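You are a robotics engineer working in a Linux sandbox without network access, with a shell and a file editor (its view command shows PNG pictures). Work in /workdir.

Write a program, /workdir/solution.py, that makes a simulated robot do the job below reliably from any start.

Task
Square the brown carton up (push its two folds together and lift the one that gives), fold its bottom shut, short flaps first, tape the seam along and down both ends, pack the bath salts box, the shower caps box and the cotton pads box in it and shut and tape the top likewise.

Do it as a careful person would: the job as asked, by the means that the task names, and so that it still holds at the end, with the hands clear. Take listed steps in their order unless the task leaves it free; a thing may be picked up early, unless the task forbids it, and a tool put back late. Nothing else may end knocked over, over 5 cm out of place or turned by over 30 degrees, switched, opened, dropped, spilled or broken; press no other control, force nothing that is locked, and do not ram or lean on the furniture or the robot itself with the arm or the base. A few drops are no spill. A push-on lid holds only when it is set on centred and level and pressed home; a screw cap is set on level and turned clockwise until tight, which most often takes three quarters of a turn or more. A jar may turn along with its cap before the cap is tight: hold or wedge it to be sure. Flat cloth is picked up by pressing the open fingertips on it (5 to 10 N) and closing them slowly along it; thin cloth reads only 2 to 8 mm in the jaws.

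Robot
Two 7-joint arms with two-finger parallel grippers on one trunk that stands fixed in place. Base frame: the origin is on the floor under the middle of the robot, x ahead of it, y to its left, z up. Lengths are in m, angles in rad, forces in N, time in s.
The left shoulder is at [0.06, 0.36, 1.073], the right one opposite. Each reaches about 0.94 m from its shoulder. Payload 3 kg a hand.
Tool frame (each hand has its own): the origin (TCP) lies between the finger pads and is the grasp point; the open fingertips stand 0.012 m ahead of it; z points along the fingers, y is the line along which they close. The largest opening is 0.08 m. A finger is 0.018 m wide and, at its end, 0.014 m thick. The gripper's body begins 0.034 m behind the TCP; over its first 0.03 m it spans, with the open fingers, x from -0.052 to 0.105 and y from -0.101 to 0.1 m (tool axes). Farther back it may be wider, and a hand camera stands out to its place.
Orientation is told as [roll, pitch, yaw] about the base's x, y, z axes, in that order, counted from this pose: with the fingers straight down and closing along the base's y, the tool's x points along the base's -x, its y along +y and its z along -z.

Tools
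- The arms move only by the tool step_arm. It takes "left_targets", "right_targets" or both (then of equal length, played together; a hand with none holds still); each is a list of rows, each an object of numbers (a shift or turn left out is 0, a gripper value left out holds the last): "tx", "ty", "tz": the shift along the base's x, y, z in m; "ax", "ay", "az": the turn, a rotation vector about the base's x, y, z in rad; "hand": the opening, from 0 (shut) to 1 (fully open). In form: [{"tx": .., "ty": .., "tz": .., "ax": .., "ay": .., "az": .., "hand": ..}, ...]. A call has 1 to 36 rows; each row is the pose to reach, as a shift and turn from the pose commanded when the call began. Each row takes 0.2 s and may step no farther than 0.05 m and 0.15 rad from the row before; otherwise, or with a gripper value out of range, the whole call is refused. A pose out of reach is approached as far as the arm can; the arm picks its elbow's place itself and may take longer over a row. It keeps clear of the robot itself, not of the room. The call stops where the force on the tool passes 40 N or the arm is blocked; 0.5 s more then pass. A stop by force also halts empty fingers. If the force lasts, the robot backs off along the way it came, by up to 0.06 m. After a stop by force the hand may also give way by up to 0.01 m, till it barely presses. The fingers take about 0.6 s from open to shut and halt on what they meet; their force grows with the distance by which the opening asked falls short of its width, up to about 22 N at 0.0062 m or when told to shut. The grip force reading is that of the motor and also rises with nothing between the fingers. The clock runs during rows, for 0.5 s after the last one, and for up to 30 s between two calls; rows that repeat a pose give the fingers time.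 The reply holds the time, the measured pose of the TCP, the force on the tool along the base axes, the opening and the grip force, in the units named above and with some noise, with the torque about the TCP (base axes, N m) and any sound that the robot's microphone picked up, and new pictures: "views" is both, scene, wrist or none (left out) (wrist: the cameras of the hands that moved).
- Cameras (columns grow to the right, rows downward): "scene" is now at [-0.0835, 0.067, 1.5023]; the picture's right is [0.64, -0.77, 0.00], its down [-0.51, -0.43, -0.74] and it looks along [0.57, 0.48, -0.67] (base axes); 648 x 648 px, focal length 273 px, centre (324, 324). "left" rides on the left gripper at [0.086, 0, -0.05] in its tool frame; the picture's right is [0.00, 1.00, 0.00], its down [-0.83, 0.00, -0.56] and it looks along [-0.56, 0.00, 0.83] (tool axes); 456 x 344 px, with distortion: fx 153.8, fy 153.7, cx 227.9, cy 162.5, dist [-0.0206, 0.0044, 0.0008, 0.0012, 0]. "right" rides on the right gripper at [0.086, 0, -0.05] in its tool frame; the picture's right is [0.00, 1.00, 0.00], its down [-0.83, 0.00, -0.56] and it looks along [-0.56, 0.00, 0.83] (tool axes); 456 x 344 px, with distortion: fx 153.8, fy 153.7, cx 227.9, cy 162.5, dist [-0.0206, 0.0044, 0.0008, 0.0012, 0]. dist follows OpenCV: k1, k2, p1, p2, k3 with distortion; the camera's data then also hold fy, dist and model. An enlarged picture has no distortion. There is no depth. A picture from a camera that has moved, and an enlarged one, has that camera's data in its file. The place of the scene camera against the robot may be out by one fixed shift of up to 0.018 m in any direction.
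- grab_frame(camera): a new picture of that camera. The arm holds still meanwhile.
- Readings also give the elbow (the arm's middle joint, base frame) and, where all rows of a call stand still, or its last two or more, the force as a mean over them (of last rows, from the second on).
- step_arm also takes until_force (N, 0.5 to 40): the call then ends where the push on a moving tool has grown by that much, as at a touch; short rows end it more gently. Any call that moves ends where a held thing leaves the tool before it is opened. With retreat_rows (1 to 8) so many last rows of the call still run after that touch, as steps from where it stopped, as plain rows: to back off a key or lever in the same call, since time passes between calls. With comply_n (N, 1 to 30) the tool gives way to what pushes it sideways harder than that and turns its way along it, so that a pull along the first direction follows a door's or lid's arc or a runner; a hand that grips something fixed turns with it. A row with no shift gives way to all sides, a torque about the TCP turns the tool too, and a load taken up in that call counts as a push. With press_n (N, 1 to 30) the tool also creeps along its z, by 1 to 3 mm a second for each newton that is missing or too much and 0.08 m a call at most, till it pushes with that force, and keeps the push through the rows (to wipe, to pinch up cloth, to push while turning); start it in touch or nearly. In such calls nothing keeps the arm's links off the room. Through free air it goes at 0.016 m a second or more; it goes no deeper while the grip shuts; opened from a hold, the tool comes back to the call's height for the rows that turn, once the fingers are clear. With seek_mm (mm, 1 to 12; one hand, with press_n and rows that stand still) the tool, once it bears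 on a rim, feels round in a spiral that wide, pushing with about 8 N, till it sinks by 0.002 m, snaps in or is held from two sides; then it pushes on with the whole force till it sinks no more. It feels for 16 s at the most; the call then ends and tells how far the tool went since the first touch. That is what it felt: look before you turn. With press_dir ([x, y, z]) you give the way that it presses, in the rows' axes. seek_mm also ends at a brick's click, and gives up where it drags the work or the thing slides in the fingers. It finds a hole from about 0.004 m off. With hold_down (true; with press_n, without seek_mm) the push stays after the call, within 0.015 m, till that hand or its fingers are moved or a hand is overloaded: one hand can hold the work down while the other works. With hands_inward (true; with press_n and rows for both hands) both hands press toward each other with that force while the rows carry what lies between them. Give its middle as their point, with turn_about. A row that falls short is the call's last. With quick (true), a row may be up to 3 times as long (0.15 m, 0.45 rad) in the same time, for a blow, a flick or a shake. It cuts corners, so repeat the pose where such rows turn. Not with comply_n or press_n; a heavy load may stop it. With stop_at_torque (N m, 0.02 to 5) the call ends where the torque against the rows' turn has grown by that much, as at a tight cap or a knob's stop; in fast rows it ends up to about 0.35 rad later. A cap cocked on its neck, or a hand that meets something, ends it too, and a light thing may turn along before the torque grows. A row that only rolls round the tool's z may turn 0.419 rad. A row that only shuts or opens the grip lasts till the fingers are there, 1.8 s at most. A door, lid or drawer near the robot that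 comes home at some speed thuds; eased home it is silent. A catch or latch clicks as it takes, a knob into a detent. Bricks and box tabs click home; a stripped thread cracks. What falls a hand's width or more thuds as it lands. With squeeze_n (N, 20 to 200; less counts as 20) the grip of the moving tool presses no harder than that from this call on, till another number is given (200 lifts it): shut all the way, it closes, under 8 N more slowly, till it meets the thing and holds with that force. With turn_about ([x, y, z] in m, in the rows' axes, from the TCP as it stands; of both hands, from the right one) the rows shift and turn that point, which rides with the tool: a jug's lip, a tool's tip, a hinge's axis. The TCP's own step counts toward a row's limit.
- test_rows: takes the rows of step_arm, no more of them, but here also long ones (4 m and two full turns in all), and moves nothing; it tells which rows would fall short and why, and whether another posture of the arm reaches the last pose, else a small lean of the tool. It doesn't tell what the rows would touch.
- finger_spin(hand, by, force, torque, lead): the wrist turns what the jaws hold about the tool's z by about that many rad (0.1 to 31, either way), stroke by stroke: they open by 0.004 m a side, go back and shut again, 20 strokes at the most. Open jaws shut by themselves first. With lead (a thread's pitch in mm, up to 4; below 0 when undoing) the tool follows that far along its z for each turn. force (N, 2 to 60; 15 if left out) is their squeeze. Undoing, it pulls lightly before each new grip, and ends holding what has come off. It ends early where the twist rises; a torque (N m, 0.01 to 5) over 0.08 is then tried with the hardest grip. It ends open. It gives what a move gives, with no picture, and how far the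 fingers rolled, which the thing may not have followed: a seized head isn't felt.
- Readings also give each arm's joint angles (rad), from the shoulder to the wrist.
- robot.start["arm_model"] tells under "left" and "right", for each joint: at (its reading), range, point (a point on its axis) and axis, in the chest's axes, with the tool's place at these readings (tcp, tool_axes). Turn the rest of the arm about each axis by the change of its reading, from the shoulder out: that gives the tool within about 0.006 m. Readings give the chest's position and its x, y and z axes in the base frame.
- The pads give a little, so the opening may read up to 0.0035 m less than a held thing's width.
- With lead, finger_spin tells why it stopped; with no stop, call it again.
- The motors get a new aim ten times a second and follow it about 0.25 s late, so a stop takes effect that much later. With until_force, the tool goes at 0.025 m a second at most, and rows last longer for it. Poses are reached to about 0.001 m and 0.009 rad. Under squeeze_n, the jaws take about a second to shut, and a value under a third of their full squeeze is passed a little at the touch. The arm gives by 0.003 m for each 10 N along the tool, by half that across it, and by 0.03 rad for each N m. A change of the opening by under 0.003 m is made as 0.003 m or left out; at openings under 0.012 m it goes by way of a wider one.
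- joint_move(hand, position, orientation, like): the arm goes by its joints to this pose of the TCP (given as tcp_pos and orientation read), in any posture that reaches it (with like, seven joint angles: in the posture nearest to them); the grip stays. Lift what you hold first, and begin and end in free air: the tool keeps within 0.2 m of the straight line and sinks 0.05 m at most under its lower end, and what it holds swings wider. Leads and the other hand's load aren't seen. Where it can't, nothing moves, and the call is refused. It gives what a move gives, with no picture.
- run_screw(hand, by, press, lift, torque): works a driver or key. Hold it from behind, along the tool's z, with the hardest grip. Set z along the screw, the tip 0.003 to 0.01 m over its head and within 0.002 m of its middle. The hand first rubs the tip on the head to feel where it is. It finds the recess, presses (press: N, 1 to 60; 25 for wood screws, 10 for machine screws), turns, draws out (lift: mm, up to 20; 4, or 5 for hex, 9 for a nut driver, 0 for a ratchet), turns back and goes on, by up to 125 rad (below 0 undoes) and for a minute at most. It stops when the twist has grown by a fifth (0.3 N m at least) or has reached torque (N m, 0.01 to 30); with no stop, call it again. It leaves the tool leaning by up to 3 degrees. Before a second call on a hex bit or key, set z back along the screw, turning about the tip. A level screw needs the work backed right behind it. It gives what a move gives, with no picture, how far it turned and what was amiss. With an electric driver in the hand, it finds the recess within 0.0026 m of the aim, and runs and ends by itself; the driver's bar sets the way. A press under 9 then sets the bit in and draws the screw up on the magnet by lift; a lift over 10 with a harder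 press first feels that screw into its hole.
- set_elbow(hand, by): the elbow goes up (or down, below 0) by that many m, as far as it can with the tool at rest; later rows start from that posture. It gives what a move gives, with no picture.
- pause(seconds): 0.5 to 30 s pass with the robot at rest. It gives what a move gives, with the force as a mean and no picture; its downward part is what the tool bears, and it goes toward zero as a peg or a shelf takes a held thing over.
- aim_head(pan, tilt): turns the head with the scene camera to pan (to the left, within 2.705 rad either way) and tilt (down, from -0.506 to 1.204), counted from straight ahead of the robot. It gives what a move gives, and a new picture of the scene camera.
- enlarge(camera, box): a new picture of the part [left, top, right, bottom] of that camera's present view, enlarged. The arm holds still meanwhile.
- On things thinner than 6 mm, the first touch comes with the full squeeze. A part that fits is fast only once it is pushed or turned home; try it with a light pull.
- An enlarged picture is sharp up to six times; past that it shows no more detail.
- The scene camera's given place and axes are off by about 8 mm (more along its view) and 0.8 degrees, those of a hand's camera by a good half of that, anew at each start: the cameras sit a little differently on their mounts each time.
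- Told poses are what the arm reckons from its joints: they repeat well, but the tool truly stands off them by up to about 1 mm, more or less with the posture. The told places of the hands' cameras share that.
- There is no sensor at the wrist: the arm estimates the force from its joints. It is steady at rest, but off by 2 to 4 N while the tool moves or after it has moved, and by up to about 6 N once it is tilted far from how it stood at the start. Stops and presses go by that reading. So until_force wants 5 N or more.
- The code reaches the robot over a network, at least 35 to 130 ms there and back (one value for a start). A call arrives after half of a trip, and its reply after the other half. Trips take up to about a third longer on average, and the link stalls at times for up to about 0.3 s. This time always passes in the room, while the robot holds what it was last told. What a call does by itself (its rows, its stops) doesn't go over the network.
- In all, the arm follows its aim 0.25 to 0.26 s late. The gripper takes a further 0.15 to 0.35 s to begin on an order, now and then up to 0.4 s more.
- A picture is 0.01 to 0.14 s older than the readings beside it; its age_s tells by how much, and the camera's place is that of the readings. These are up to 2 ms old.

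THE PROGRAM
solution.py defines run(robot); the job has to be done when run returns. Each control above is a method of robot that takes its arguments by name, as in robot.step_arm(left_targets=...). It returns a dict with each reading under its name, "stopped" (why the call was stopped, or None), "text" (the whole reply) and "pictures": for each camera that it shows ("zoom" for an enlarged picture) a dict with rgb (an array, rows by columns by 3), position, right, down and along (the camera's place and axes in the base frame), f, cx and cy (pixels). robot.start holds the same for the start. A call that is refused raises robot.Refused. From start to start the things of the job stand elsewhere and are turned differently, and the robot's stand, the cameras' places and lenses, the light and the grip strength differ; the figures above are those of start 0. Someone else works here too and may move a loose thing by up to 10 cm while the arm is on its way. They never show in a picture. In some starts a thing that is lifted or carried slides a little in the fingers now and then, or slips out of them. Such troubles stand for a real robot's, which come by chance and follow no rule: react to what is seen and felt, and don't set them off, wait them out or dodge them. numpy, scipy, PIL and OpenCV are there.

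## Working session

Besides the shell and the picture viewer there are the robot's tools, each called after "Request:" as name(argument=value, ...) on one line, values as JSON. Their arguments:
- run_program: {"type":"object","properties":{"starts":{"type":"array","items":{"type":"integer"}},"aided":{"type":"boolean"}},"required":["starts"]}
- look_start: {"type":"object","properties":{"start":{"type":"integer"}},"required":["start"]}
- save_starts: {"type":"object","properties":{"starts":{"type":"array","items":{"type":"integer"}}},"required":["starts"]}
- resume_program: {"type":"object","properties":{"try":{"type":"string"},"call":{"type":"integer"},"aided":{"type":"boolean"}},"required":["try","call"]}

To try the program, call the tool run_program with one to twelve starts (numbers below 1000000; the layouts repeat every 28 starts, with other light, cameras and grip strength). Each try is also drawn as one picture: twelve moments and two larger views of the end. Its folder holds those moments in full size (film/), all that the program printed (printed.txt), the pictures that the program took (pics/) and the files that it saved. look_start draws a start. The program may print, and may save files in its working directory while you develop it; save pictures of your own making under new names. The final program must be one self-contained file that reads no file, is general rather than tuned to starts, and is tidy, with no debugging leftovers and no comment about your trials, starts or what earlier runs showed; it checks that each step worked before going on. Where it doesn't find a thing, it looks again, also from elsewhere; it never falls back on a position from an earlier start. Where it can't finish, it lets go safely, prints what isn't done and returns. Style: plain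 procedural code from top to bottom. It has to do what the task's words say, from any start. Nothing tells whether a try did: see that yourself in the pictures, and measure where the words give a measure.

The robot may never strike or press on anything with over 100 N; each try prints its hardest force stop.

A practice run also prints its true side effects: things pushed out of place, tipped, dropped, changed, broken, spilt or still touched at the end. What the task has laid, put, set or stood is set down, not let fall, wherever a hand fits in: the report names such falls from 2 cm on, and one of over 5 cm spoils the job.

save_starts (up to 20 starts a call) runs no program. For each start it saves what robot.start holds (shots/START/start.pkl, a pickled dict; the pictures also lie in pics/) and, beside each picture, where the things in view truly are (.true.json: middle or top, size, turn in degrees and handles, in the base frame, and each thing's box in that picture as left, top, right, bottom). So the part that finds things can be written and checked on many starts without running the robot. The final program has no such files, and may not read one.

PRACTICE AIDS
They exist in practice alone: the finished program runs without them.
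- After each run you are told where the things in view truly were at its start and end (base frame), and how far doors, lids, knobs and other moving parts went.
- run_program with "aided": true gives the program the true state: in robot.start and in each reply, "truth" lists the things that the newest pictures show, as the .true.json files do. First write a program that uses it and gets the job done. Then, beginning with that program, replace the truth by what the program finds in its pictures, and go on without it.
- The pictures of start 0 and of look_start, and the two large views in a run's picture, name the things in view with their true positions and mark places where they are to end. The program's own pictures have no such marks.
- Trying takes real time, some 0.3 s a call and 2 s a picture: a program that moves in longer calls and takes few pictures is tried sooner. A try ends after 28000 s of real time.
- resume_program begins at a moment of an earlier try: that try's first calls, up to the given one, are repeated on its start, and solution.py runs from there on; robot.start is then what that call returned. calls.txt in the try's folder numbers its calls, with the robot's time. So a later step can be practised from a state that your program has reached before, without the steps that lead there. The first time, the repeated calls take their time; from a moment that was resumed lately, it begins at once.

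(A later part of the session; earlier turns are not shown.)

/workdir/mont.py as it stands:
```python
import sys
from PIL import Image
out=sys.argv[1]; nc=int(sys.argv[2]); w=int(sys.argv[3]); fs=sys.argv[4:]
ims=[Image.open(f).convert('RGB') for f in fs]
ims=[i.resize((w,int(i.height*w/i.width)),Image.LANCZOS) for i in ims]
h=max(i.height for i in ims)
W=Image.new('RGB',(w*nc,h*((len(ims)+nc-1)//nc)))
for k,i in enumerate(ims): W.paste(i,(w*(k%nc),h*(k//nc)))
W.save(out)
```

Request:
run_program(starts=[169,170,171,172,173,174,175,176,177,178,179,180])

```text
start 169: the program ran to its end; ended at 779 s after 375 calls; force stops 0; side effects: none; picture: runs/132_start169/film.png
truly, at the start (base frame, m): bath salts box middle [0.505, -0.058, 0.762], turned -35.0 degrees; brown carton inside top [0.631, -0.212, 0.81], turned -94.0 degrees; shower caps box middle [0.567, 0.11, 0.753], turned 177.0 degrees; cotton pads box middle [0.749, -0.025, 0.764], turned -42.0 degrees; brown carton back bottom flap middle [0.58, -0.349, 0.748], turned to 0.0 degrees (shut 90.0, open 0.0); brown carton front bottom flap middle [0.589, -0.209, 0.739], turned to 0.0 degrees (shut 90.0, open 0.0); brown carton left bottom flap middle [0.595, -0.174, 0.745], turned to 0.0 degrees (shut 90.0, open 0.0); brown carton back wall middle [0.664, -0.354, 0.748], turned to 178.0 degrees (shut 90.0, open 0.0); brown carton left wall middle [0.675, -0.179, 0.745], turned to 2.0 degrees (shut 90.0, open 0.0); brown carton back top flap middle [0.748, -0.359, 0.748], turned to 0.0 degrees (shut 90.0, open 0.0); red tape gun middle [0.549, -0.617, 0.766], turned -11.0 degrees; brown carton front top flap middle [0.756, -0.219, 0.739], turned to 0.0 degrees (shut 90.0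, open 0.0); brown carton left top flap middle [0.755, -0.184, 0.745], turned to 0.0 degrees (shut 90.0, open 0.0)
truly, at the end (base frame, m): brown carton middle [0.633, -0.071, 0.787], turned 180.0 degrees; bath salts box middle [0.682, -0.004, 0.769], turned -1.0 degrees; shower caps box middle [0.682, 0.005, 0.81], turned 179.0 degrees; cotton pads box middle [0.584, -0.004, 0.771], turned 178.0 degrees; red tape gun middle [0.55, -0.613, 0.766], turned -10.0 degrees; brown carton back top flap middle [0.627, 0.037, 0.835], turned to 90.3 degrees (shut 90.0, open 0.0); brown carton front top flap middle [0.634, -0.035, 0.835], turned to 90.3 degrees (shut 90.0, open 0.0); brown carton back wall middle [0.627, 0.073, 0.787], turned to 92.8 degrees (shut 90.0, open 0.0)
truly, parts that move: brown carton back bottom flap turns from 90 (shut) to 0 (open) degrees: 0 at the start, 0 to 90.5 on the way, 90 at the end; brown carton front bottom flap turns from 90 (shut) to 0 (open) degrees: 0 at the start, -0.4 to 90.3 on the way, 90 at the end; brown carton left bottom flap turns from 90 (shut) to 0 (open) degrees: 0 at the start, 0 to 154.8 on the way, 89.7 at the end; brown carton back wall turns from 90 (shut) to 0 (open) degrees: 178 at the start, 46.9 to 178 on the way, 92.8 at the end; brown carton left wall turns from 90 (shut) to 0 (open) degrees: 2 at the start, 2 to 133.1 on the way, 87.2 at the end; brown carton back top flap turns from 90 (shut) to 0 (open) degrees: 0 at the start, -88.5 to 90.3 on the way, 90.3 at the end; brown carton front top flap turns from 90 (shut) to 0 (open) degrees: 0 at the start, -66.8 to 90.3 on the way, 90.3 at the end; brown carton left top flap turns from 90 (shut) to 0 (open) degrees: 0 at the start, 0 to 93.2 on the way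, 90 at the end
The carton is packed, and taped at the bottom and the top.

start 170: the program ran to its end; ended at 863 s after 420 calls; force stops 1, the hardest at 40 N; side effects: none; picture: runs/132_start170/film.png
truly, at the start (base frame, m): bath salts box middle [0.841, -0.176, 0.77], turned -87.0 degrees; brown carton inside top [0.536, -0.237, 0.819], turned -95.0 degrees; shower caps box middle [0.742, -0.002, 0.761], turned 63.0 degrees; cotton pads box middle [0.752, -0.13, 0.772], turned 44.0 degrees; brown carton back bottom flap middle [0.482, -0.372, 0.756], turned to 0.0 degrees (shut 90.0, open 0.0); brown carton back wall middle [0.565, -0.38, 0.756], turned to 178.0 degrees (shut 90.0, open 0.0); brown carton back top flap middle [0.649, -0.387, 0.756], turned to 0.0 degrees (shut 90.0, open 0.0); brown carton front bottom flap middle [0.494, -0.233, 0.747], turned to 0.0 degrees (shut 90.0, open 0.0); brown carton left bottom flap middle [0.501, -0.198, 0.753], turned to 0.0 degrees (shut 90.0, open 0.0); brown carton left wall middle [0.581, -0.205, 0.753], turned to 2.0 degrees (shut 90.0, open 0.0); brown carton front top flap middle [0.661, -0.248, 0.747], turned to 0.0 degrees (shut 90.0, open 0.0); brown carton left top flap middle [0.66, -0.212, 0.753], turned to 0.0 degrees (shut 90.0, open 0.0)
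truly, at the end (base frame, m): brown carton middle [0.619, -0.014, 0.795], turned 3.0 degrees; shower caps box middle [0.674, -0.083, 0.818], turned -177.0 degrees; cotton pads box middle [0.578, -0.091, 0.779], turned -177.0 degrees
truly, parts that move: brown carton back bottom flap turns from 90 (shut) to 0 (open) degrees: 0 at the start, 0 to 90.5 on the way, 90 at the end; brown carton back wall turns from 90 (shut) to 0 (open) degrees: 178 at the start, 46.8 to 178 on the way, 91.4 at the end; brown carton back top flap turns from 90 (shut) to 0 (open) degrees: 0 at the start, -88.4 to 90.3 on the way, 90.2 at the end; brown carton front bottom flap turns from 90 (shut) to 0 (open) degrees: 0 at the start, 0 to 90.5 on the way, 90 at the end; brown carton left bottom flap turns from 90 (shut) to 0 (open) degrees: 0 at the start, 0 to 152.6 on the way, 89.7 at the end; brown carton left wall turns from 90 (shut) to 0 (open) degrees: 2 at the start, 2 to 133.2 on the way, 88.6 at the end; brown carton front top flap turns from 90 (shut) to 0 (open) degrees: 0 at the start, -88.7 to 90.3 on the way, 90.3 at the end; brown carton left top flap turns from 90 (shut) to 0 (open) degrees: 0 at the start, 0 to 116.3 on the way, 90 at the end
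The carton is packed, and taped at the bottom and the top.

start 171: the program ran to its end; ended at 733 s after 341 calls; force stops 0; side effects: none; picture: runs/132_start171/film.png
truly, at the start (base frame, m): brown carton middle [0.627, -0.075, 0.741], turned -92.0 degrees; bath salts box middle [0.613, 0.128, 0.765], turned 106.0 degrees; brown carton inside top [0.585, -0.074, 0.813], turned -92.0 degrees; shower caps box middle [0.505, 0.155, 0.756], turned -8.0 degrees; cotton pads box middle [0.668, 0.26, 0.767], turned 45.0 degrees; brown carton back bottom flap middle [0.537, -0.212, 0.75], turned to 0.0 degrees (shut 90.0, open 0.0); brown carton back wall middle [0.621, -0.215, 0.75], turned to 178.0 degrees (shut 90.0, open 0.0); brown carton back top flap middle [0.705, -0.218, 0.75], turned to 0.0 degrees (shut 90.0, open 0.0); brown carton left bottom flap middle [0.548, -0.037, 0.748], turned to 0.0 degrees (shut 90.0, open 0.0); brown carton front bottom flap middle [0.543, -0.072, 0.741], turned to 0.0 degrees (shut 90.0, open 0.0); brown carton left wall middle [0.628, -0.04, 0.748], turned to 2.0 degrees (shut 90.0, open 0.0); brown carton front top flap middle [0.711, -0.078, 0.741], turned to 0.0 degrees (shut 90.0, open 0.0); brown carton left top flap middle [0.708, -0.043, 0.748], turned to 0.0 degrees (shut 90.0, open 0.0); red tape gun middle [0.656, -0.463, 0.769], turned 8.0 degrees
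truly, at the end (base frame, m): brown carton middle [0.634, -0.072, 0.789], turned 180.0 degrees; shower caps box middle [0.681, -0.002, 0.813], turned 0.0 degrees; cotton pads box middle [0.583, -0.004, 0.774], turned 180.0 degrees; red tape gun middle [0.656, -0.457, 0.769], turned 8.0 degrees; brown carton back top flap middle [0.627, 0.036, 0.837], turned to 90.3 degrees (shut 90.0, open 0.0); brown carton front top flap middle [0.634, -0.036, 0.837], turned to 90.3 degrees (shut 90.0, open 0.0); brown carton back wall middle [0.627, 0.072, 0.789], turned to 92.7 degrees (shut 90.0, open 0.0)
truly, parts that move: brown carton back bottom flap turns from 90 (shut) to 0 (open) degrees: 0 at the start, 0 to 90.4 on the way, 90 at the end; brown carton back wall turns from 90 (shut) to 0 (open) degrees: 178 at the start, 46.5 to 178 on the way, 92.7 at the end; brown carton back top flap turns from 90 (shut) to 0 (open) degrees: 0 at the start, -87.6 to 90.3 on the way, 90.3 at the end; brown carton left bottom flap turns from 90 (shut) to 0 (open) degrees: 0 at the start, 0 to 152.7 on the way, 89.7 at the end; brown carton front bottom flap turns from 90 (shut) to 0 (open) degrees: 0 at the start, -0.2 to 90.4 on the way, 90 at the end; brown carton left wall turns from 90 (shut) to 0 (open) degrees: 2 at the start, 2 to 133.5 on the way, 87.3 at the end; brown carton front top flap turns from 90 (shut) to 0 (open) degrees: 0 at the start, -66.4 to 90.3 on the way, 90.3 at the end; brown carton left top flap turns from 90 (shut) to 0 (open) degrees: 0 at the start, 0 to 93.1 on the way, 90 at the end
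The carton is packed, and taped at the bottom and the top.

start 172: the program ran to its end; ended at 811 s after 369 calls; force stops 0; side effects: none; picture: runs/132_start172/film.png
truly, at the start (base frame, m): brown carton middle [0.675, -0.336, 0.749], turned -115.0 degrees; bath salts box middle [0.608, -0.108, 0.773], turned -98.0 degrees; brown carton inside top [0.637, -0.318, 0.821], turned -115.0 degrees; shower caps box middle [0.728, -0.003, 0.764], turned 4.0 degrees; cotton pads box middle [0.849, -0.218, 0.775], turned 169.0 degrees; brown carton back bottom flap middle [0.539, -0.427, 0.758], turned to 0.0 degrees (shut 90.0, open 0.0); brown carton right bottom flap middle [0.528, -0.46, 0.752], turned to -0.0 degrees (shut 90.0, open 0.0); brown carton back wall middle [0.615, -0.463, 0.758], turned to 178.0 degrees (shut 90.0, open 0.0); brown carton front bottom flap middle [0.599, -0.3, 0.749], turned to 0.0 degrees (shut 90.0, open 0.0); brown carton left bottom flap middle [0.617, -0.27, 0.756], turned to 0.0 degrees (shut 90.0, open 0.0); brown carton back top flap middle [0.691, -0.498, 0.758], turned to 0.0 degrees (shut 90.0, open 0.0); brown carton left wall middle [0.69, -0.304, 0.756], turned to 2.0 degrees (shut 90.0, open 0.0)
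truly, at the end (base frame, m): brown carton middle [0.611, -0.034, 0.798], turned 5.0 degrees; shower caps box middle [0.671, -0.102, 0.821], turned 5.0 degrees; cotton pads box middle [0.574, -0.113, 0.782], turned 6.0 degrees; brown carton front top flap middle [0.614, -0.07, 0.846], turned to 90.3 degrees (shut 90.0, open 0.0)
truly, parts that move: brown carton back bottom flap turns from 90 (shut) to 0 (open) degrees: 0 at the start, 0 to 90.3 on the way, 90 at the end; brown carton right bottom flap turns from 90 (shut) to 0 (open) degrees: -0 at the start, -0 to 152.7 on the way, 89.7 at the end; brown carton back wall turns from 90 (shut) to 0 (open) degrees: 178 at the start, 47.2 to 178 on the way, 92.3 at the end; brown carton front bottom flap turns from 90 (shut) to 0 (open) degrees: 0 at the start, 0 to 90.5 on the way, 90 at the end; brown carton left bottom flap turns from 90 (shut) to 0 (open) degrees: 0 at the start, 0 to 155.3 on the way, 89.7 at the end; brown carton back top flap turns from 90 (shut) to 0 (open) degrees: 0 at the start, -87.9 to 90.3 on the way, 90.3 at the end; brown carton left wall turns from 90 (shut) to 0 (open) degrees: 2 at the start, 2 to 132.8 on the way, 87.7 at the end; brown carton left top flap turns from 90 (shut) to 0 (open) degrees: 0 at the start, 0 to 116.3 on the way, 90 at the end
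The carton is packed, and taped at the bottom and the top.

start 173: the program ran to its end; ended at 827 s after 389 calls; force stops 0; side effects: none; picture: runs/132_start173/film.png
truly, at the start (base frame, m): brown carton middle [0.583, -0.253, 0.745], turned -103.0 degrees; bath salts box middle [0.8, -0.073, 0.768], turned -89.0 degrees; brown carton inside top [0.542, -0.243, 0.817], turned -103.0 degrees; shower caps box middle [0.667, -0.117, 0.759], turned 164.0 degrees; cotton pads box middle [0.704, 0.033, 0.77], turned 29.0 degrees; brown carton back bottom flap middle [0.469, -0.37, 0.754], turned to 0.0 degrees (shut 90.0, open 0.0); brown carton front bottom flap middle [0.502, -0.233, 0.745], turned to 0.0 degrees (shut 90.0, open 0.0); brown carton left bottom flap middle [0.513, -0.2, 0.751], turned to 0.0 degrees (shut 90.0, open 0.0); brown carton back wall middle [0.551, -0.389, 0.754], turned to 178.0 degrees (shut 90.0, open 0.0); brown carton left wall middle [0.591, -0.218, 0.751], turned to 2.0 degrees (shut 90.0, open 0.0); brown carton back top flap middle [0.633, -0.408, 0.754], turned to 0.0 degrees (shut 90.0, open 0.0); brown carton front top flap middle [0.665, -0.272, 0.745], turned to 0.0 degrees (shut 90.0, open 0.0); brown carton left top flap middle [0.669, -0.237, 0.751], turned to 0.0 degrees (shut 90.0, open 0.0)
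truly, at the end (base frame, m): brown carton middle [0.602, -0.067, 0.793], turned 8.0 degrees; bath salts box middle [0.664, -0.133, 0.775], turned 7.0 degrees; shower caps box middle [0.664, -0.126, 0.816], turned -173.0 degrees; cotton pads box middle [0.568, -0.145, 0.777], turned -172.0 degrees; brown carton left top flap middle [0.543, -0.146, 0.837], turned to 90.0 degrees (shut 90.0, open 0.0)
truly, parts that move: brown carton back bottom flap turns from 90 (shut) to 0 (open) degrees: 0 at the start, 0 to 90.4 on the way, 90 at the end; brown carton front bottom flap turns from 90 (shut) to 0 (open) degrees: 0 at the start, -0.3 to 90.5 on the way, 90 at the end; brown carton left bottom flap turns from 90 (shut) to 0 (open) degrees: 0 at the start, 0 to 155.8 on the way, 89.7 at the end; brown carton back wall turns from 90 (shut) to 0 (open) degrees: 178 at the start, 46.4 to 178 on the way, 91.7 at the end; brown carton left wall turns from 90 (shut) to 0 (open) degrees: 2 at the start, 2 to 133.6 on the way, 88.3 at the end; brown carton back top flap turns from 90 (shut) to 0 (open) degrees: 0 at the start, -88.9 to 90.3 on the way, 90.3 at the end; brown carton front top flap turns from 90 (shut) to 0 (open) degrees: 0 at the start, -88.8 to 90.3 on the way, 90.3 at the end; brown carton left top flap turns from 90 (shut) to 0 (open) degrees: 0 at the start, 0 to 116.3 on the way, 90 at the end
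The carton is packed, and taped at the bottom and the top.

start 174: the program ran to its end; ended at 721 s after 339 calls; force stops 0; side effects: none; picture: runs/132_start174/film.png
truly, at the start (base frame, m): bath salts box middle [0.562, 0.198, 0.769], turned 37.0 degrees; brown carton inside top [0.651, 0.02, 0.818], turned -92.0 degrees; shower caps box middle [0.512, 0.308, 0.76], turned -162.0 degrees; cotton pads box middle [0.621, 0.326, 0.771], turned -157.0 degrees; brown carton back bottom flap middle [0.605, -0.119, 0.755], turned to 0.0 degrees (shut 90.0, open 0.0); brown carton back wall middle [0.689, -0.121, 0.755], turned to 178.0 degrees (shut 90.0, open 0.0); brown carton front bottom flap middle [0.61, 0.021, 0.746], turned to 0.0 degrees (shut 90.0, open 0.0); brown carton left bottom flap middle [0.615, 0.056, 0.753], turned to 0.0 degrees (shut 90.0, open 0.0); red tape gun middle [0.699, -0.334, 0.773], turned 11.0 degrees; brown carton back top flap middle [0.773, -0.124, 0.755], turned to 0.0 degrees (shut 90.0, open 0.0); brown carton left wall middle [0.695, 0.053, 0.753], turned to 2.0 degrees (shut 90.0, open 0.0)
truly, at the end (base frame, m): brown carton middle [0.63, 0.009, 0.794], turned 179.0 degrees; shower caps box middle [0.681, 0.086, 0.818], turned 178.0 degrees; cotton pads box middle [0.583, 0.08, 0.779], turned -1.0 degrees; red tape gun middle [0.7, -0.333, 0.773], turned 12.0 degrees; brown carton back top flap middle [0.629, 0.117, 0.842], turned to 90.3 degrees (shut 90.0, open 0.0)
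truly, parts that move: brown carton back bottom flap turns from 90 (shut) to 0 (open) degrees: 0 at the start, 0 to 90.5 on the way, 90 at the end; brown carton back wall turns from 90 (shut) to 0 (open) degrees: 178 at the start, 46.8 to 178 on the way, 90.8 at the end; brown carton front bottom flap turns from 90 (shut) to 0 (open) degrees: 0 at the start, -0.3 to 90.6 on the way, 90 at the end; brown carton left bottom flap turns from 90 (shut) to 0 (open) degrees: 0 at the start, 0 to 156.2 on the way, 89.7 at the end; brown carton back top flap turns from 90 (shut) to 0 (open) degrees: 0 at the start, -88.3 to 90.3 on the way, 90.3 at the end; brown carton left wall turns from 90 (shut) to 0 (open) degrees: 2 at the start, 2 to 133.2 on the way, 89.2 at the end; brown carton left top flap turns from 90 (shut) to 0 (open) degrees: 0 at the start, 0 to 93.3 on the way, 90 at the end; brown carton right bottom flap turns from 90 (shut) to 0 (open) degrees: -0 at the start, -0 to 152.7 on the way, 89.7 at the end
The carton is packed, and taped at the bottom and the top.

start 175: the program ran to its end; ended at 746 s after 348 calls; force stops 0; side effects: none; picture: runs/132_start175/film.png
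truly, at the start (base frame, m): bath salts box middle [0.763, 0.105, 0.765], turned -169.0 degrees; brown carton inside top [0.618, -0.178, 0.813], turned -128.0 degrees; shower caps box middle [0.54, 0.036, 0.756], turned -78.0 degrees; cotton pads box middle [0.686, -0.024, 0.767], turned -30.0 degrees; brown carton back wall middle [0.564, -0.314, 0.75], turned to 178.0 degrees (shut 90.0, open 0.0); brown carton back top flap middle [0.63, -0.366, 0.75], turned to 0.0 degrees (shut 90.0, open 0.0); brown carton back bottom flap middle [0.499, -0.261, 0.75], turned to 0.0 degrees (shut 90.0, open 0.0); brown carton right bottom flap middle [0.48, -0.291, 0.744], turned to -0.0 degrees (shut 90.0, open 0.0); brown carton front top flap middle [0.717, -0.256, 0.741], turned to 0.0 degrees (shut 90.0, open 0.0); brown carton left wall middle [0.673, -0.177, 0.748], turned to 2.0 degrees (shut 90.0, open 0.0); brown carton left top flap middle [0.736, -0.226, 0.748], turned to 0.0 degrees (shut 90.0, open 0.0); brown carton front bottom flap middle [0.586, -0.152, 0.741], turned to 0.0 degrees (shut 90.0, open 0.0); brown carton left bottom flap middle [0.611, -0.127, 0.748], turned to 0.0 degrees (shut 90.0, open 0.0); red tape gun middle [0.727, -0.582, 0.769], turned 7.0 degrees
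truly, at the end (base frame, m): brown carton middle [0.632, -0.071, 0.789], turned 180.0 degrees; bath salts box middle [0.681, -0.001, 0.772], turned 179.0 degrees; shower caps box middle [0.681, -0.008, 0.813], turned 0.0 degrees; cotton pads box middle [0.583, -0.003, 0.774], turned 180.0 degrees; brown carton back top flap middle [0.626, 0.037, 0.837], turned to 90.3 degrees (shut 90.0, open 0.0); brown carton front top flap middle [0.632, -0.036, 0.837], turned to 90.3 degrees (shut 90.0, open 0.0); brown carton back wall middle [0.626, 0.072, 0.789], turned to 92.8 degrees (shut 90.0, open 0.0); red tape gun middle [0.723, -0.579, 0.769], turned 7.0 degrees
truly, parts that move: brown carton back wall turns from 90 (shut) to 0 (open) degrees: 178 at the start, 46.7 to 178 on the way, 92.8 at the end; brown carton back top flap turns from 90 (shut) to 0 (open) degrees: 0 at the start, -88.5 to 90.3 on the way, 90.3 at the end; brown carton back bottom flap turns from 90 (shut) to 0 (open) degrees: 0 at the start, 0 to 90.4 on the way, 90 at the end; brown carton right bottom flap turns from 90 (shut) to 0 (open) degrees: -0 at the start, -0 to 154.6 on the way, 89.7 at the end; brown carton front top flap turns from 90 (shut) to 0 (open) degrees: 0 at the start, -67.3 to 90.3 on the way, 90.3 at the end; brown carton left wall turns from 90 (shut) to 0 (open) degrees: 2 at the start, 2 to 133.3 on the way, 87.2 at the end; brown carton left top flap turns from 90 (shut) to 0 (open) degrees: 0 at the start, 0 to 93.1 on the way, 90 at the end; brown carton front bottom flap turns from 90 (shut) to 0 (open) degrees: 0 at the start, 0 to 90.5 on the way, 90 at the end
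The carton is packed, and taped at the bottom and the top.

start 176: the program ran to its end; ended at 768 s after 360 calls; force stops 0; side effects: none; picture: runs/132_start176/film.png
truly, at the start (base frame, m): brown carton middle [0.655, -0.179, 0.734], turned -124.0 degrees; bath salts box middle [0.598, 0.003, 0.757], turned -121.0 degrees; brown carton inside top [0.62, -0.155, 0.806], turned -124.0 degrees; shower caps box middle [0.844, 0.061, 0.748], turned -168.0 degrees; cotton pads box middle [0.717, 0.088, 0.759], turned 147.0 degrees; brown carton back bottom flap middle [0.507, -0.247, 0.743], turned to 0.0 degrees (shut 90.0, open 0.0); brown carton back wall middle [0.576, -0.295, 0.743], turned to 178.0 degrees (shut 90.0, open 0.0); brown carton back top flap middle [0.645, -0.342, 0.743], turned to 0.0 degrees (shut 90.0, open 0.0); brown carton front bottom flap middle [0.585, -0.132, 0.734], turned to 0.0 degrees (shut 90.0, open 0.0); brown carton left bottom flap middle [0.608, -0.105, 0.74], turned to 0.0 degrees (shut 90.0, open 0.0); brown carton left wall middle [0.675, -0.15, 0.74], turned to 2.0 degrees (shut 90.0, open 0.0); brown carton front top flap middle [0.724, -0.226, 0.734], turned to 0.0 degrees (shut 90.0, open 0.0); brown carton left top flap middle [0.741, -0.195, 0.74], turned to 0.0 degrees (shut 90.0, open 0.0)
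truly, at the end (base frame, m): brown carton middle [0.632, -0.069, 0.782], turned 180.0 degrees; shower caps box middle [0.681, -0.003, 0.805], turned 180.0 degrees; cotton pads box middle [0.582, 0.0, 0.766], turned -1.0 degrees; red tape gun middle [0.658, -0.595, 0.761], turned 5.0 degrees; brown carton back top flap middle [0.626, 0.039, 0.83], turned to 90.3 degrees (shut 90.0, open 0.0); brown carton back wall middle [0.626, 0.075, 0.782], turned to 92.7 degrees (shut 90.0, open 0.0); brown carton front top flap middle [0.632, -0.033, 0.83], turned to 90.3 degrees (shut 90.0, open 0.0)
truly, parts that move: brown carton back bottom flap turns from 90 (shut) to 0 (open) degrees: 0 at the start, 0 to 90.4 on the way, 90 at the end; brown carton back wall turns from 90 (shut) to 0 (open) degrees: 178 at the start, 46.5 to 178 on the way, 92.7 at the end; brown carton back top flap turns from 90 (shut) to 0 (open) degrees: 0 at the start, -87.9 to 90.3 on the way, 90.3 at the end; brown carton front bottom flap turns from 90 (shut) to 0 (open) degrees: 0 at the start, -0.1 to 90.4 on the way, 90 at the end; brown carton left bottom flap turns from 90 (shut) to 0 (open) degrees: 0 at the start, 0 to 156.5 on the way, 89.7 at the end; brown carton left wall turns from 90 (shut) to 0 (open) degrees: 2 at the start, 2 to 133.5 on the way, 87.3 at the end; brown carton front top flap turns from 90 (shut) to 0 (open) degrees: 0 at the start, -65.9 to 90.3 on the way, 90.3 at the end; brown carton left top flap turns from 90 (shut) to 0 (open) degrees: 0 at the start, 0 to 93.3 on the way, 90 at the end
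The carton is packed, and taped at the bottom and the top.

start 177: the program ran to its end; ended at 781 s after 387 calls; force stops 1, the hardest at 40 N; side effects: none; picture: runs/132_start177/film.png
truly, at the start (base frame, m): bath salts box middle [0.504, 0.248, 0.771], turned -14.0 degrees; brown carton inside top [0.679, 0.119, 0.819], turned -85.0 degrees; shower caps box middle [0.565, 0.379, 0.762], turned 73.0 degrees; cotton pads box middle [0.725, 0.338, 0.773], turned -99.0 degrees; brown carton back bottom flap middle [0.649, -0.024, 0.756], turned to 0.0 degrees (shut 90.0, open 0.0); brown carton back wall middle [0.733, -0.017, 0.756], turned to 178.0 degrees (shut 90.0, open 0.0); brown carton front bottom flap middle [0.637, 0.115, 0.748], turned to 0.0 degrees (shut 90.0, open 0.0); red tape gun middle [0.739, -0.3, 0.775], turned 34.0 degrees; brown carton left bottom flap middle [0.638, 0.151, 0.754], turned to 0.0 degrees (shut 90.0, open 0.0); brown carton back top flap middle [0.816, -0.01, 0.756], turned to 0.0 degrees (shut 90.0, open 0.0); brown carton left wall middle [0.718, 0.157, 0.754], turned to 2.0 degrees (shut 90.0, open 0.0)
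truly, at the end (base frame, m): brown carton middle [0.621, 0.049, 0.796], turned 179.0 degrees; bath salts box middle [0.671, 0.118, 0.778], turned -1.0 degrees; shower caps box middle [0.671, 0.124, 0.819], turned 178.0 degrees; cotton pads box middle [0.574, 0.121, 0.78], turned 179.0 degrees; red tape gun middle [0.738, -0.296, 0.775], turned 33.0 degrees; brown carton front top flap middle [0.622, 0.084, 0.844], turned to 90.3 degrees (shut 90.0, open 0.0); brown carton back top flap middle [0.617, 0.157, 0.844], turned to 90.3 degrees (shut 90.0, open 0.0); brown carton right top flap middle [0.549, 0.124, 0.84], turned to 90.0 degrees (shut 90.0, open 0.0)
truly, parts that move: brown carton back bottom flap turns from 90 (shut) to 0 (open) degrees: 0 at the start, 0 to 90.4 on the way, 90 at the end; brown carton back wall turns from 90 (shut) to 0 (open) degrees: 178 at the start, 47.8 to 178 on the way, 92.7 at the end; brown carton front bottom flap turns from 90 (shut) to 0 (open) degrees: 0 at the start, -0.5 to 90.4 on the way, 90 at the end; brown carton left bottom flap turns from 90 (shut) to 0 (open) degrees: 0 at the start, 0 to 154.4 on the way, 89.7 at the end; brown carton back top flap turns from 90 (shut) to 0 (open) degrees: 0 at the start, -87.8 to 90.3 on the way, 90.3 at the end; brown carton left wall turns from 90 (shut) to 0 (open) degrees: 2 at the start, 2 to 132.2 on the way, 87.3 at the end; brown carton left top flap turns from 90 (shut) to 0 (open) degrees: 0 at the start, 0 to 93.2 on the way, 90 at the end; brown carton front top flap turns from 90 (shut) to 0 (open) degrees: 0 at the start, -66.3 to 90.3 on the way, 90.3 at the end
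The carton is packed, and taped at the bottom and the top.

start 178: the program ran to its end; ended at 732 s after 353 calls; force stops 1, the hardest at 40 N; side effects: none; picture: runs/132_start178/film.png
truly, at the start (base frame, m): brown carton middle [0.609, -0.102, 0.747], turned -110.0 degrees; bath salts box middle [0.546, 0.114, 0.771], turned -6.0 degrees; brown carton inside top [0.569, -0.088, 0.819], turned -110.0 degrees; shower caps box middle [0.7, 0.113, 0.762], turned 104.0 degrees; cotton pads box middle [0.467, -0.004, 0.773], turned -143.0 degrees; brown carton back wall middle [0.561, -0.233, 0.756], turned to 178.0 degrees (shut 90.0, open 0.0); brown carton back bottom flap middle [0.482, -0.205, 0.756], turned to 0.0 degrees (shut 90.0, open 0.0); brown carton back top flap middle [0.64, -0.262, 0.756], turned to 0.0 degrees (shut 90.0, open 0.0); red tape gun middle [0.66, -0.457, 0.775], turned 25.0 degrees; brown carton front bottom flap middle [0.53, -0.073, 0.747], turned to 0.0 degrees (shut 90.0, open 0.0); brown carton front top flap middle [0.687, -0.13, 0.747], turned to 0.0 degrees (shut 90.0, open 0.0); brown carton left wall middle [0.62, -0.069, 0.754], turned to 2.0 degrees (shut 90.0, open 0.0); brown carton left bottom flap middle [0.545, -0.042, 0.754], turned to 0.0 degrees (shut 90.0, open 0.0); brown carton left top flap middle [0.696, -0.096, 0.754], turned to 0.0 degrees (shut 90.0, open 0.0)
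truly, at the end (base frame, m): brown carton middle [0.633, -0.071, 0.795], turned 180.0 degrees; bath salts box middle [0.682, -0.002, 0.778], turned -2.0 degrees; shower caps box middle [0.683, 0.004, 0.819], turned -180.0 degrees; cotton pads box middle [0.582, -0.002, 0.78], turned 0.0 degrees; red tape gun middle [0.657, -0.455, 0.775], turned 26.0 degrees; brown carton back top flap middle [0.627, 0.037, 0.843], turned to 90.3 degrees (shut 90.0, open 0.0); brown carton front top flap middle [0.633, -0.035, 0.843], turned to 90.3 degrees (shut 90.0, open 0.0); brown carton back wall middle [0.627, 0.073, 0.795], turned to 92.6 degrees (shut 90.0, open 0.0)
truly, parts that move: brown carton back wall turns from 90 (shut) to 0 (open) degrees: 178 at the start, 47 to 178 on the way, 92.6 at the end; brown carton back bottom flap turns from 90 (shut) to 0 (open) degrees: 0 at the start, 0 to 90.5 on the way, 90 at the end; brown carton back top flap turns from 90 (shut) to 0 (open) degrees: 0 at the start, -87.4 to 90.3 on the way, 90.3 at the end; brown carton front bottom flap turns from 90 (shut) to 0 (open) degrees: 0 at the start, -0.1 to 90.4 on the way, 90 at the end; brown carton front top flap turns from 90 (shut) to 0 (open) degrees: 0 at the start, -66.5 to 90.3 on the way, 90.3 at the end; brown carton left wall turns from 90 (shut) to 0 (open) degrees: 2 at the start, 2 to 133 on the way, 87.4 at the end; brown carton left bottom flap turns from 90 (shut) to 0 (open) degrees: 0 at the start, 0 to 152.3 on the way, 89.7 at the end; brown carton left top flap turns from 90 (shut) to 0 (open) degrees: 0 at the start, 0 to 93.2 on the way, 90 at the end
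The carton is packed, and taped at the bottom and the top.

start 179: the program ran to its end; ended at 767 s after 368 calls; force stops 0; side effects: none; picture: runs/132_start179/film.png
truly, at the start (base frame, m): bath salts box middle [0.608, -0.138, 0.77], turned 16.0 degrees; brown carton inside top [0.656, -0.31, 0.819], turned -135.0 degrees; shower caps box middle [0.623, -0.012, 0.761], turned 57.0 degrees; cotton pads box middle [0.763, -0.087, 0.772], turned -67.0 degrees; brown carton back bottom flap middle [0.528, -0.38, 0.756], turned to 0.0 degrees (shut 90.0, open 0.0); brown carton right bottom flap middle [0.506, -0.407, 0.75], turned to -0.0 degrees (shut 90.0, open 0.0); brown carton back wall middle [0.587, -0.439, 0.756], turned to 178.0 degrees (shut 90.0, open 0.0); brown carton back top flap middle [0.647, -0.498, 0.756], turned to 0.0 degrees (shut 90.0, open 0.0); brown carton front bottom flap middle [0.626, -0.28, 0.747], turned to 0.0 degrees (shut 90.0, open 0.0); brown carton left bottom flap middle [0.654, -0.258, 0.754], turned to 0.0 degrees (shut 90.0, open 0.0); brown carton left wall middle [0.71, -0.315, 0.754], turned to 2.0 degrees (shut 90.0, open 0.0); brown carton front top flap middle [0.745, -0.398, 0.747], turned to 0.0 degrees (shut 90.0, open 0.0); brown carton left top flap middle [0.767, -0.371, 0.754], turned to 0.0 degrees (shut 90.0, open 0.0); red tape gun middle [0.588, -0.716, 0.774], turned 13.0 degrees
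truly, at the end (base frame, m): brown carton middle [0.615, -0.016, 0.795], turned 4.0 degrees; bath salts box middle [0.674, -0.086, 0.778], turned 3.0 degrees; shower caps box middle [0.675, -0.081, 0.819], turned 4.0 degrees; cotton pads box middle [0.578, -0.094, 0.78], turned -173.0 degrees; brown carton front top flap middle [0.618, -0.052, 0.843], turned to 90.3 degrees (shut 90.0, open 0.0); red tape gun middle [0.586, -0.713, 0.774], turned 14.0 degrees; brown carton back top flap middle [0.629, -0.123, 0.843], turned to 90.3 degrees (shut 90.0, open 0.0)
truly, parts that move: brown carton back bottom flap turns from 90 (shut) to 0 (open) degrees: 0 at the start, 0 to 90.4 on the way, 90 at the end; brown carton right bottom flap turns from 90 (shut) to 0 (open) degrees: -0 at the start, -0 to 154.8 on the way, 89.7 at the end; brown carton back wall turns from 90 (shut) to 0 (open) degrees: 178 at the start, 47.1 to 178 on the way, 92.6 at the end; brown carton back top flap turns from 90 (shut) to 0 (open) degrees: 0 at the start, -88 to 90.3 on the way, 90.3 at the end; brown carton front bottom flap turns from 90 (shut) to 0 (open) degrees: 0 at the start, -0.1 to 90.5 on the way, 90 at the end; brown carton left bottom flap turns from 90 (shut) to 0 (open) degrees: 0 at the start, 0 to 157.2 on the way, 89.7 at the end; brown carton left wall turns from 90 (shut) to 0 (open) degrees: 2 at the start, 2 to 132.9 on the way, 87.4 at the end; brown carton front top flap turns from 90 (shut) to 0 (open) degrees: 0 at the start, -66.9 to 90.4 on the way, 90.3 at the end
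The carton is packed, and taped at the bottom and the top.

start 180: the program ran to its end; ended at 755 s after 364 calls; force stops 0; side effects: none; picture: runs/132_start180/film.png
truly, at the start (base frame, m): brown carton middle [0.625, -0.21, 0.737], turned -95.0 degrees; bath salts box middle [0.671, 0.048, 0.76], turned 170.0 degrees; brown carton inside top [0.583, -0.206, 0.809], turned -95.0 degrees; shower caps box middle [0.756, -0.065, 0.751], turned 151.0 degrees; cotton pads box middle [0.77, 0.115, 0.762], turned -156.0 degrees; brown carton right bottom flap middle [0.531, -0.378, 0.739], turned to -0.0 degrees (shut 90.0, open 0.0); brown carton back bottom flap middle [0.53, -0.342, 0.746], turned to 0.0 degrees (shut 90.0, open 0.0); brown carton back wall middle [0.614, -0.349, 0.746], turned to 178.0 degrees (shut 90.0, open 0.0); red tape gun middle [0.596, -0.544, 0.764], turned 19.0 degrees; brown carton back top flap middle [0.697, -0.356, 0.746], turned to 0.0 degrees (shut 90.0, open 0.0); brown carton front bottom flap middle [0.541, -0.203, 0.737], turned to 0.0 degrees (shut 90.0, open 0.0); brown carton left bottom flap middle [0.548, -0.168, 0.743], turned to 0.0 degrees (shut 90.0, open 0.0); brown carton left wall middle [0.628, -0.175, 0.743], turned to 2.0 degrees (shut 90.0, open 0.0); brown carton front top flap middle [0.709, -0.217, 0.737], turned to 0.0 degrees (shut 90.0, open 0.0); brown carton left top flap middle [0.708, -0.181, 0.743], turned to 0.0 degrees (shut 90.0, open 0.0)
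truly, at the end (base frame, m): brown carton middle [0.635, -0.072, 0.785], turned -180.0 degrees; bath salts box middle [0.683, -0.001, 0.767], turned -180.0 degrees; shower caps box middle [0.682, -0.006, 0.808], turned -180.0 degrees; cotton pads box middle [0.586, -0.002, 0.769], turned 0.0 degrees; red tape gun middle [0.592, -0.541, 0.764], turned 18.0 degrees; brown carton back top flap middle [0.628, 0.036, 0.833], turned to 90.3 degrees (shut 90.0, open 0.0); brown carton front top flap middle [0.634, -0.036, 0.833], turned to 90.3 degrees (shut 90.0, open 0.0)
truly, parts that move: brown carton right bottom flap turns from 90 (shut) to 0 (open) degrees: -0 at the start, -0 to 155.1 on the way, 89.7 at the end; brown carton back bottom flap turns from 90 (shut) to 0 (open) degrees: 0 at the start, 0 to 90.4 on the way, 90 at the end; brown carton back wall turns from 90 (shut) to 0 (open) degrees: 178 at the start, 46.8 to 178 on the way, 92.8 at the end; brown carton back top flap turns from 90 (shut) to 0 (open) degrees: 0 at the start, -87.8 to 90.3 on the way, 90.3 at the end; brown carton front bottom flap turns from 90 (shut) to 0 (open) degrees: 0 at the start, -0.1 to 90.4 on the way, 90 at the end; brown carton left bottom flap turns from 90 (shut) to 0 (open) degrees: 0 at the start, 0 to 154.5 on the way, 89.7 at the end; brown carton left wall turns from 90 (shut) to 0 (open) degrees: 2 at the start, 2 to 133.2 on the way, 87.2 at the end; brown carton front top flap turns from 90 (shut) to 0 (open) degrees: 0 at the start, -65.9 to 90.3 on the way, 90.3 at the end
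The carton is packed, and taped at the bottom and the top.
```

```bash
cd /workdir && cmp solution.py solution_131.py && echo same; cat ends.sh; ls runs/132_start169 runs/132_start169/film; ls runs/132_start169/pics | tail -12; for s in $(seq 169 180); do echo "$s: $(cat runs/132_start$s/printed.txt | tr '\n' ' ')"; done
```

```text
same
#!/bin/bash
# montage of the last seam picture of each try of a run
python3 mont.py pics/m.png 4 300 $(for d in runs/$1_start*; do ls $d/pics/*_zoom.png | tail -2 | head -1; done)
runs/132_start169:
calls.txt
film
film.png
pics
printed.txt
solution.py

runs/132_start169/film:
00_0s.png
01_22s.png
02_51s.png
03_78s.png
04_111s.png
05_163s.png
06_240s.png
07_389s.png
08_459s.png
09_538s.png
10_670s.png
11_779s.png
409_right.json
409_right.png
417_zoom.json
417_zoom.png
418_zoom.json
418_zoom.png
419_zoom.json
419_zoom.png
420_zoom.json
420_zoom.png
421_zoom.json
421_zoom.png
169: The carton is packed, and taped at the bottom and the top. 
170: The carton is packed, and taped at the bottom and the top. 
171: The carton is packed, and taped at the bottom and the top. 
172: The carton is packed, and taped at the bottom and the top. 
173: The carton is packed, and taped at the bottom and the top. 
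174: The carton is packed, and taped at the bottom and the top. 
175: The carton is packed, and taped at the bottom and the top. 
176: The carton is packed, and taped at the bottom and the top. 
177: The carton is packed, and taped at the bottom and the top. 
178: The carton is packed, and taped at the bottom and the top. 
179: The carton is packed, and taped at the bottom and the top. 
180: The carton is packed, and taped at the bottom and the top. 
```

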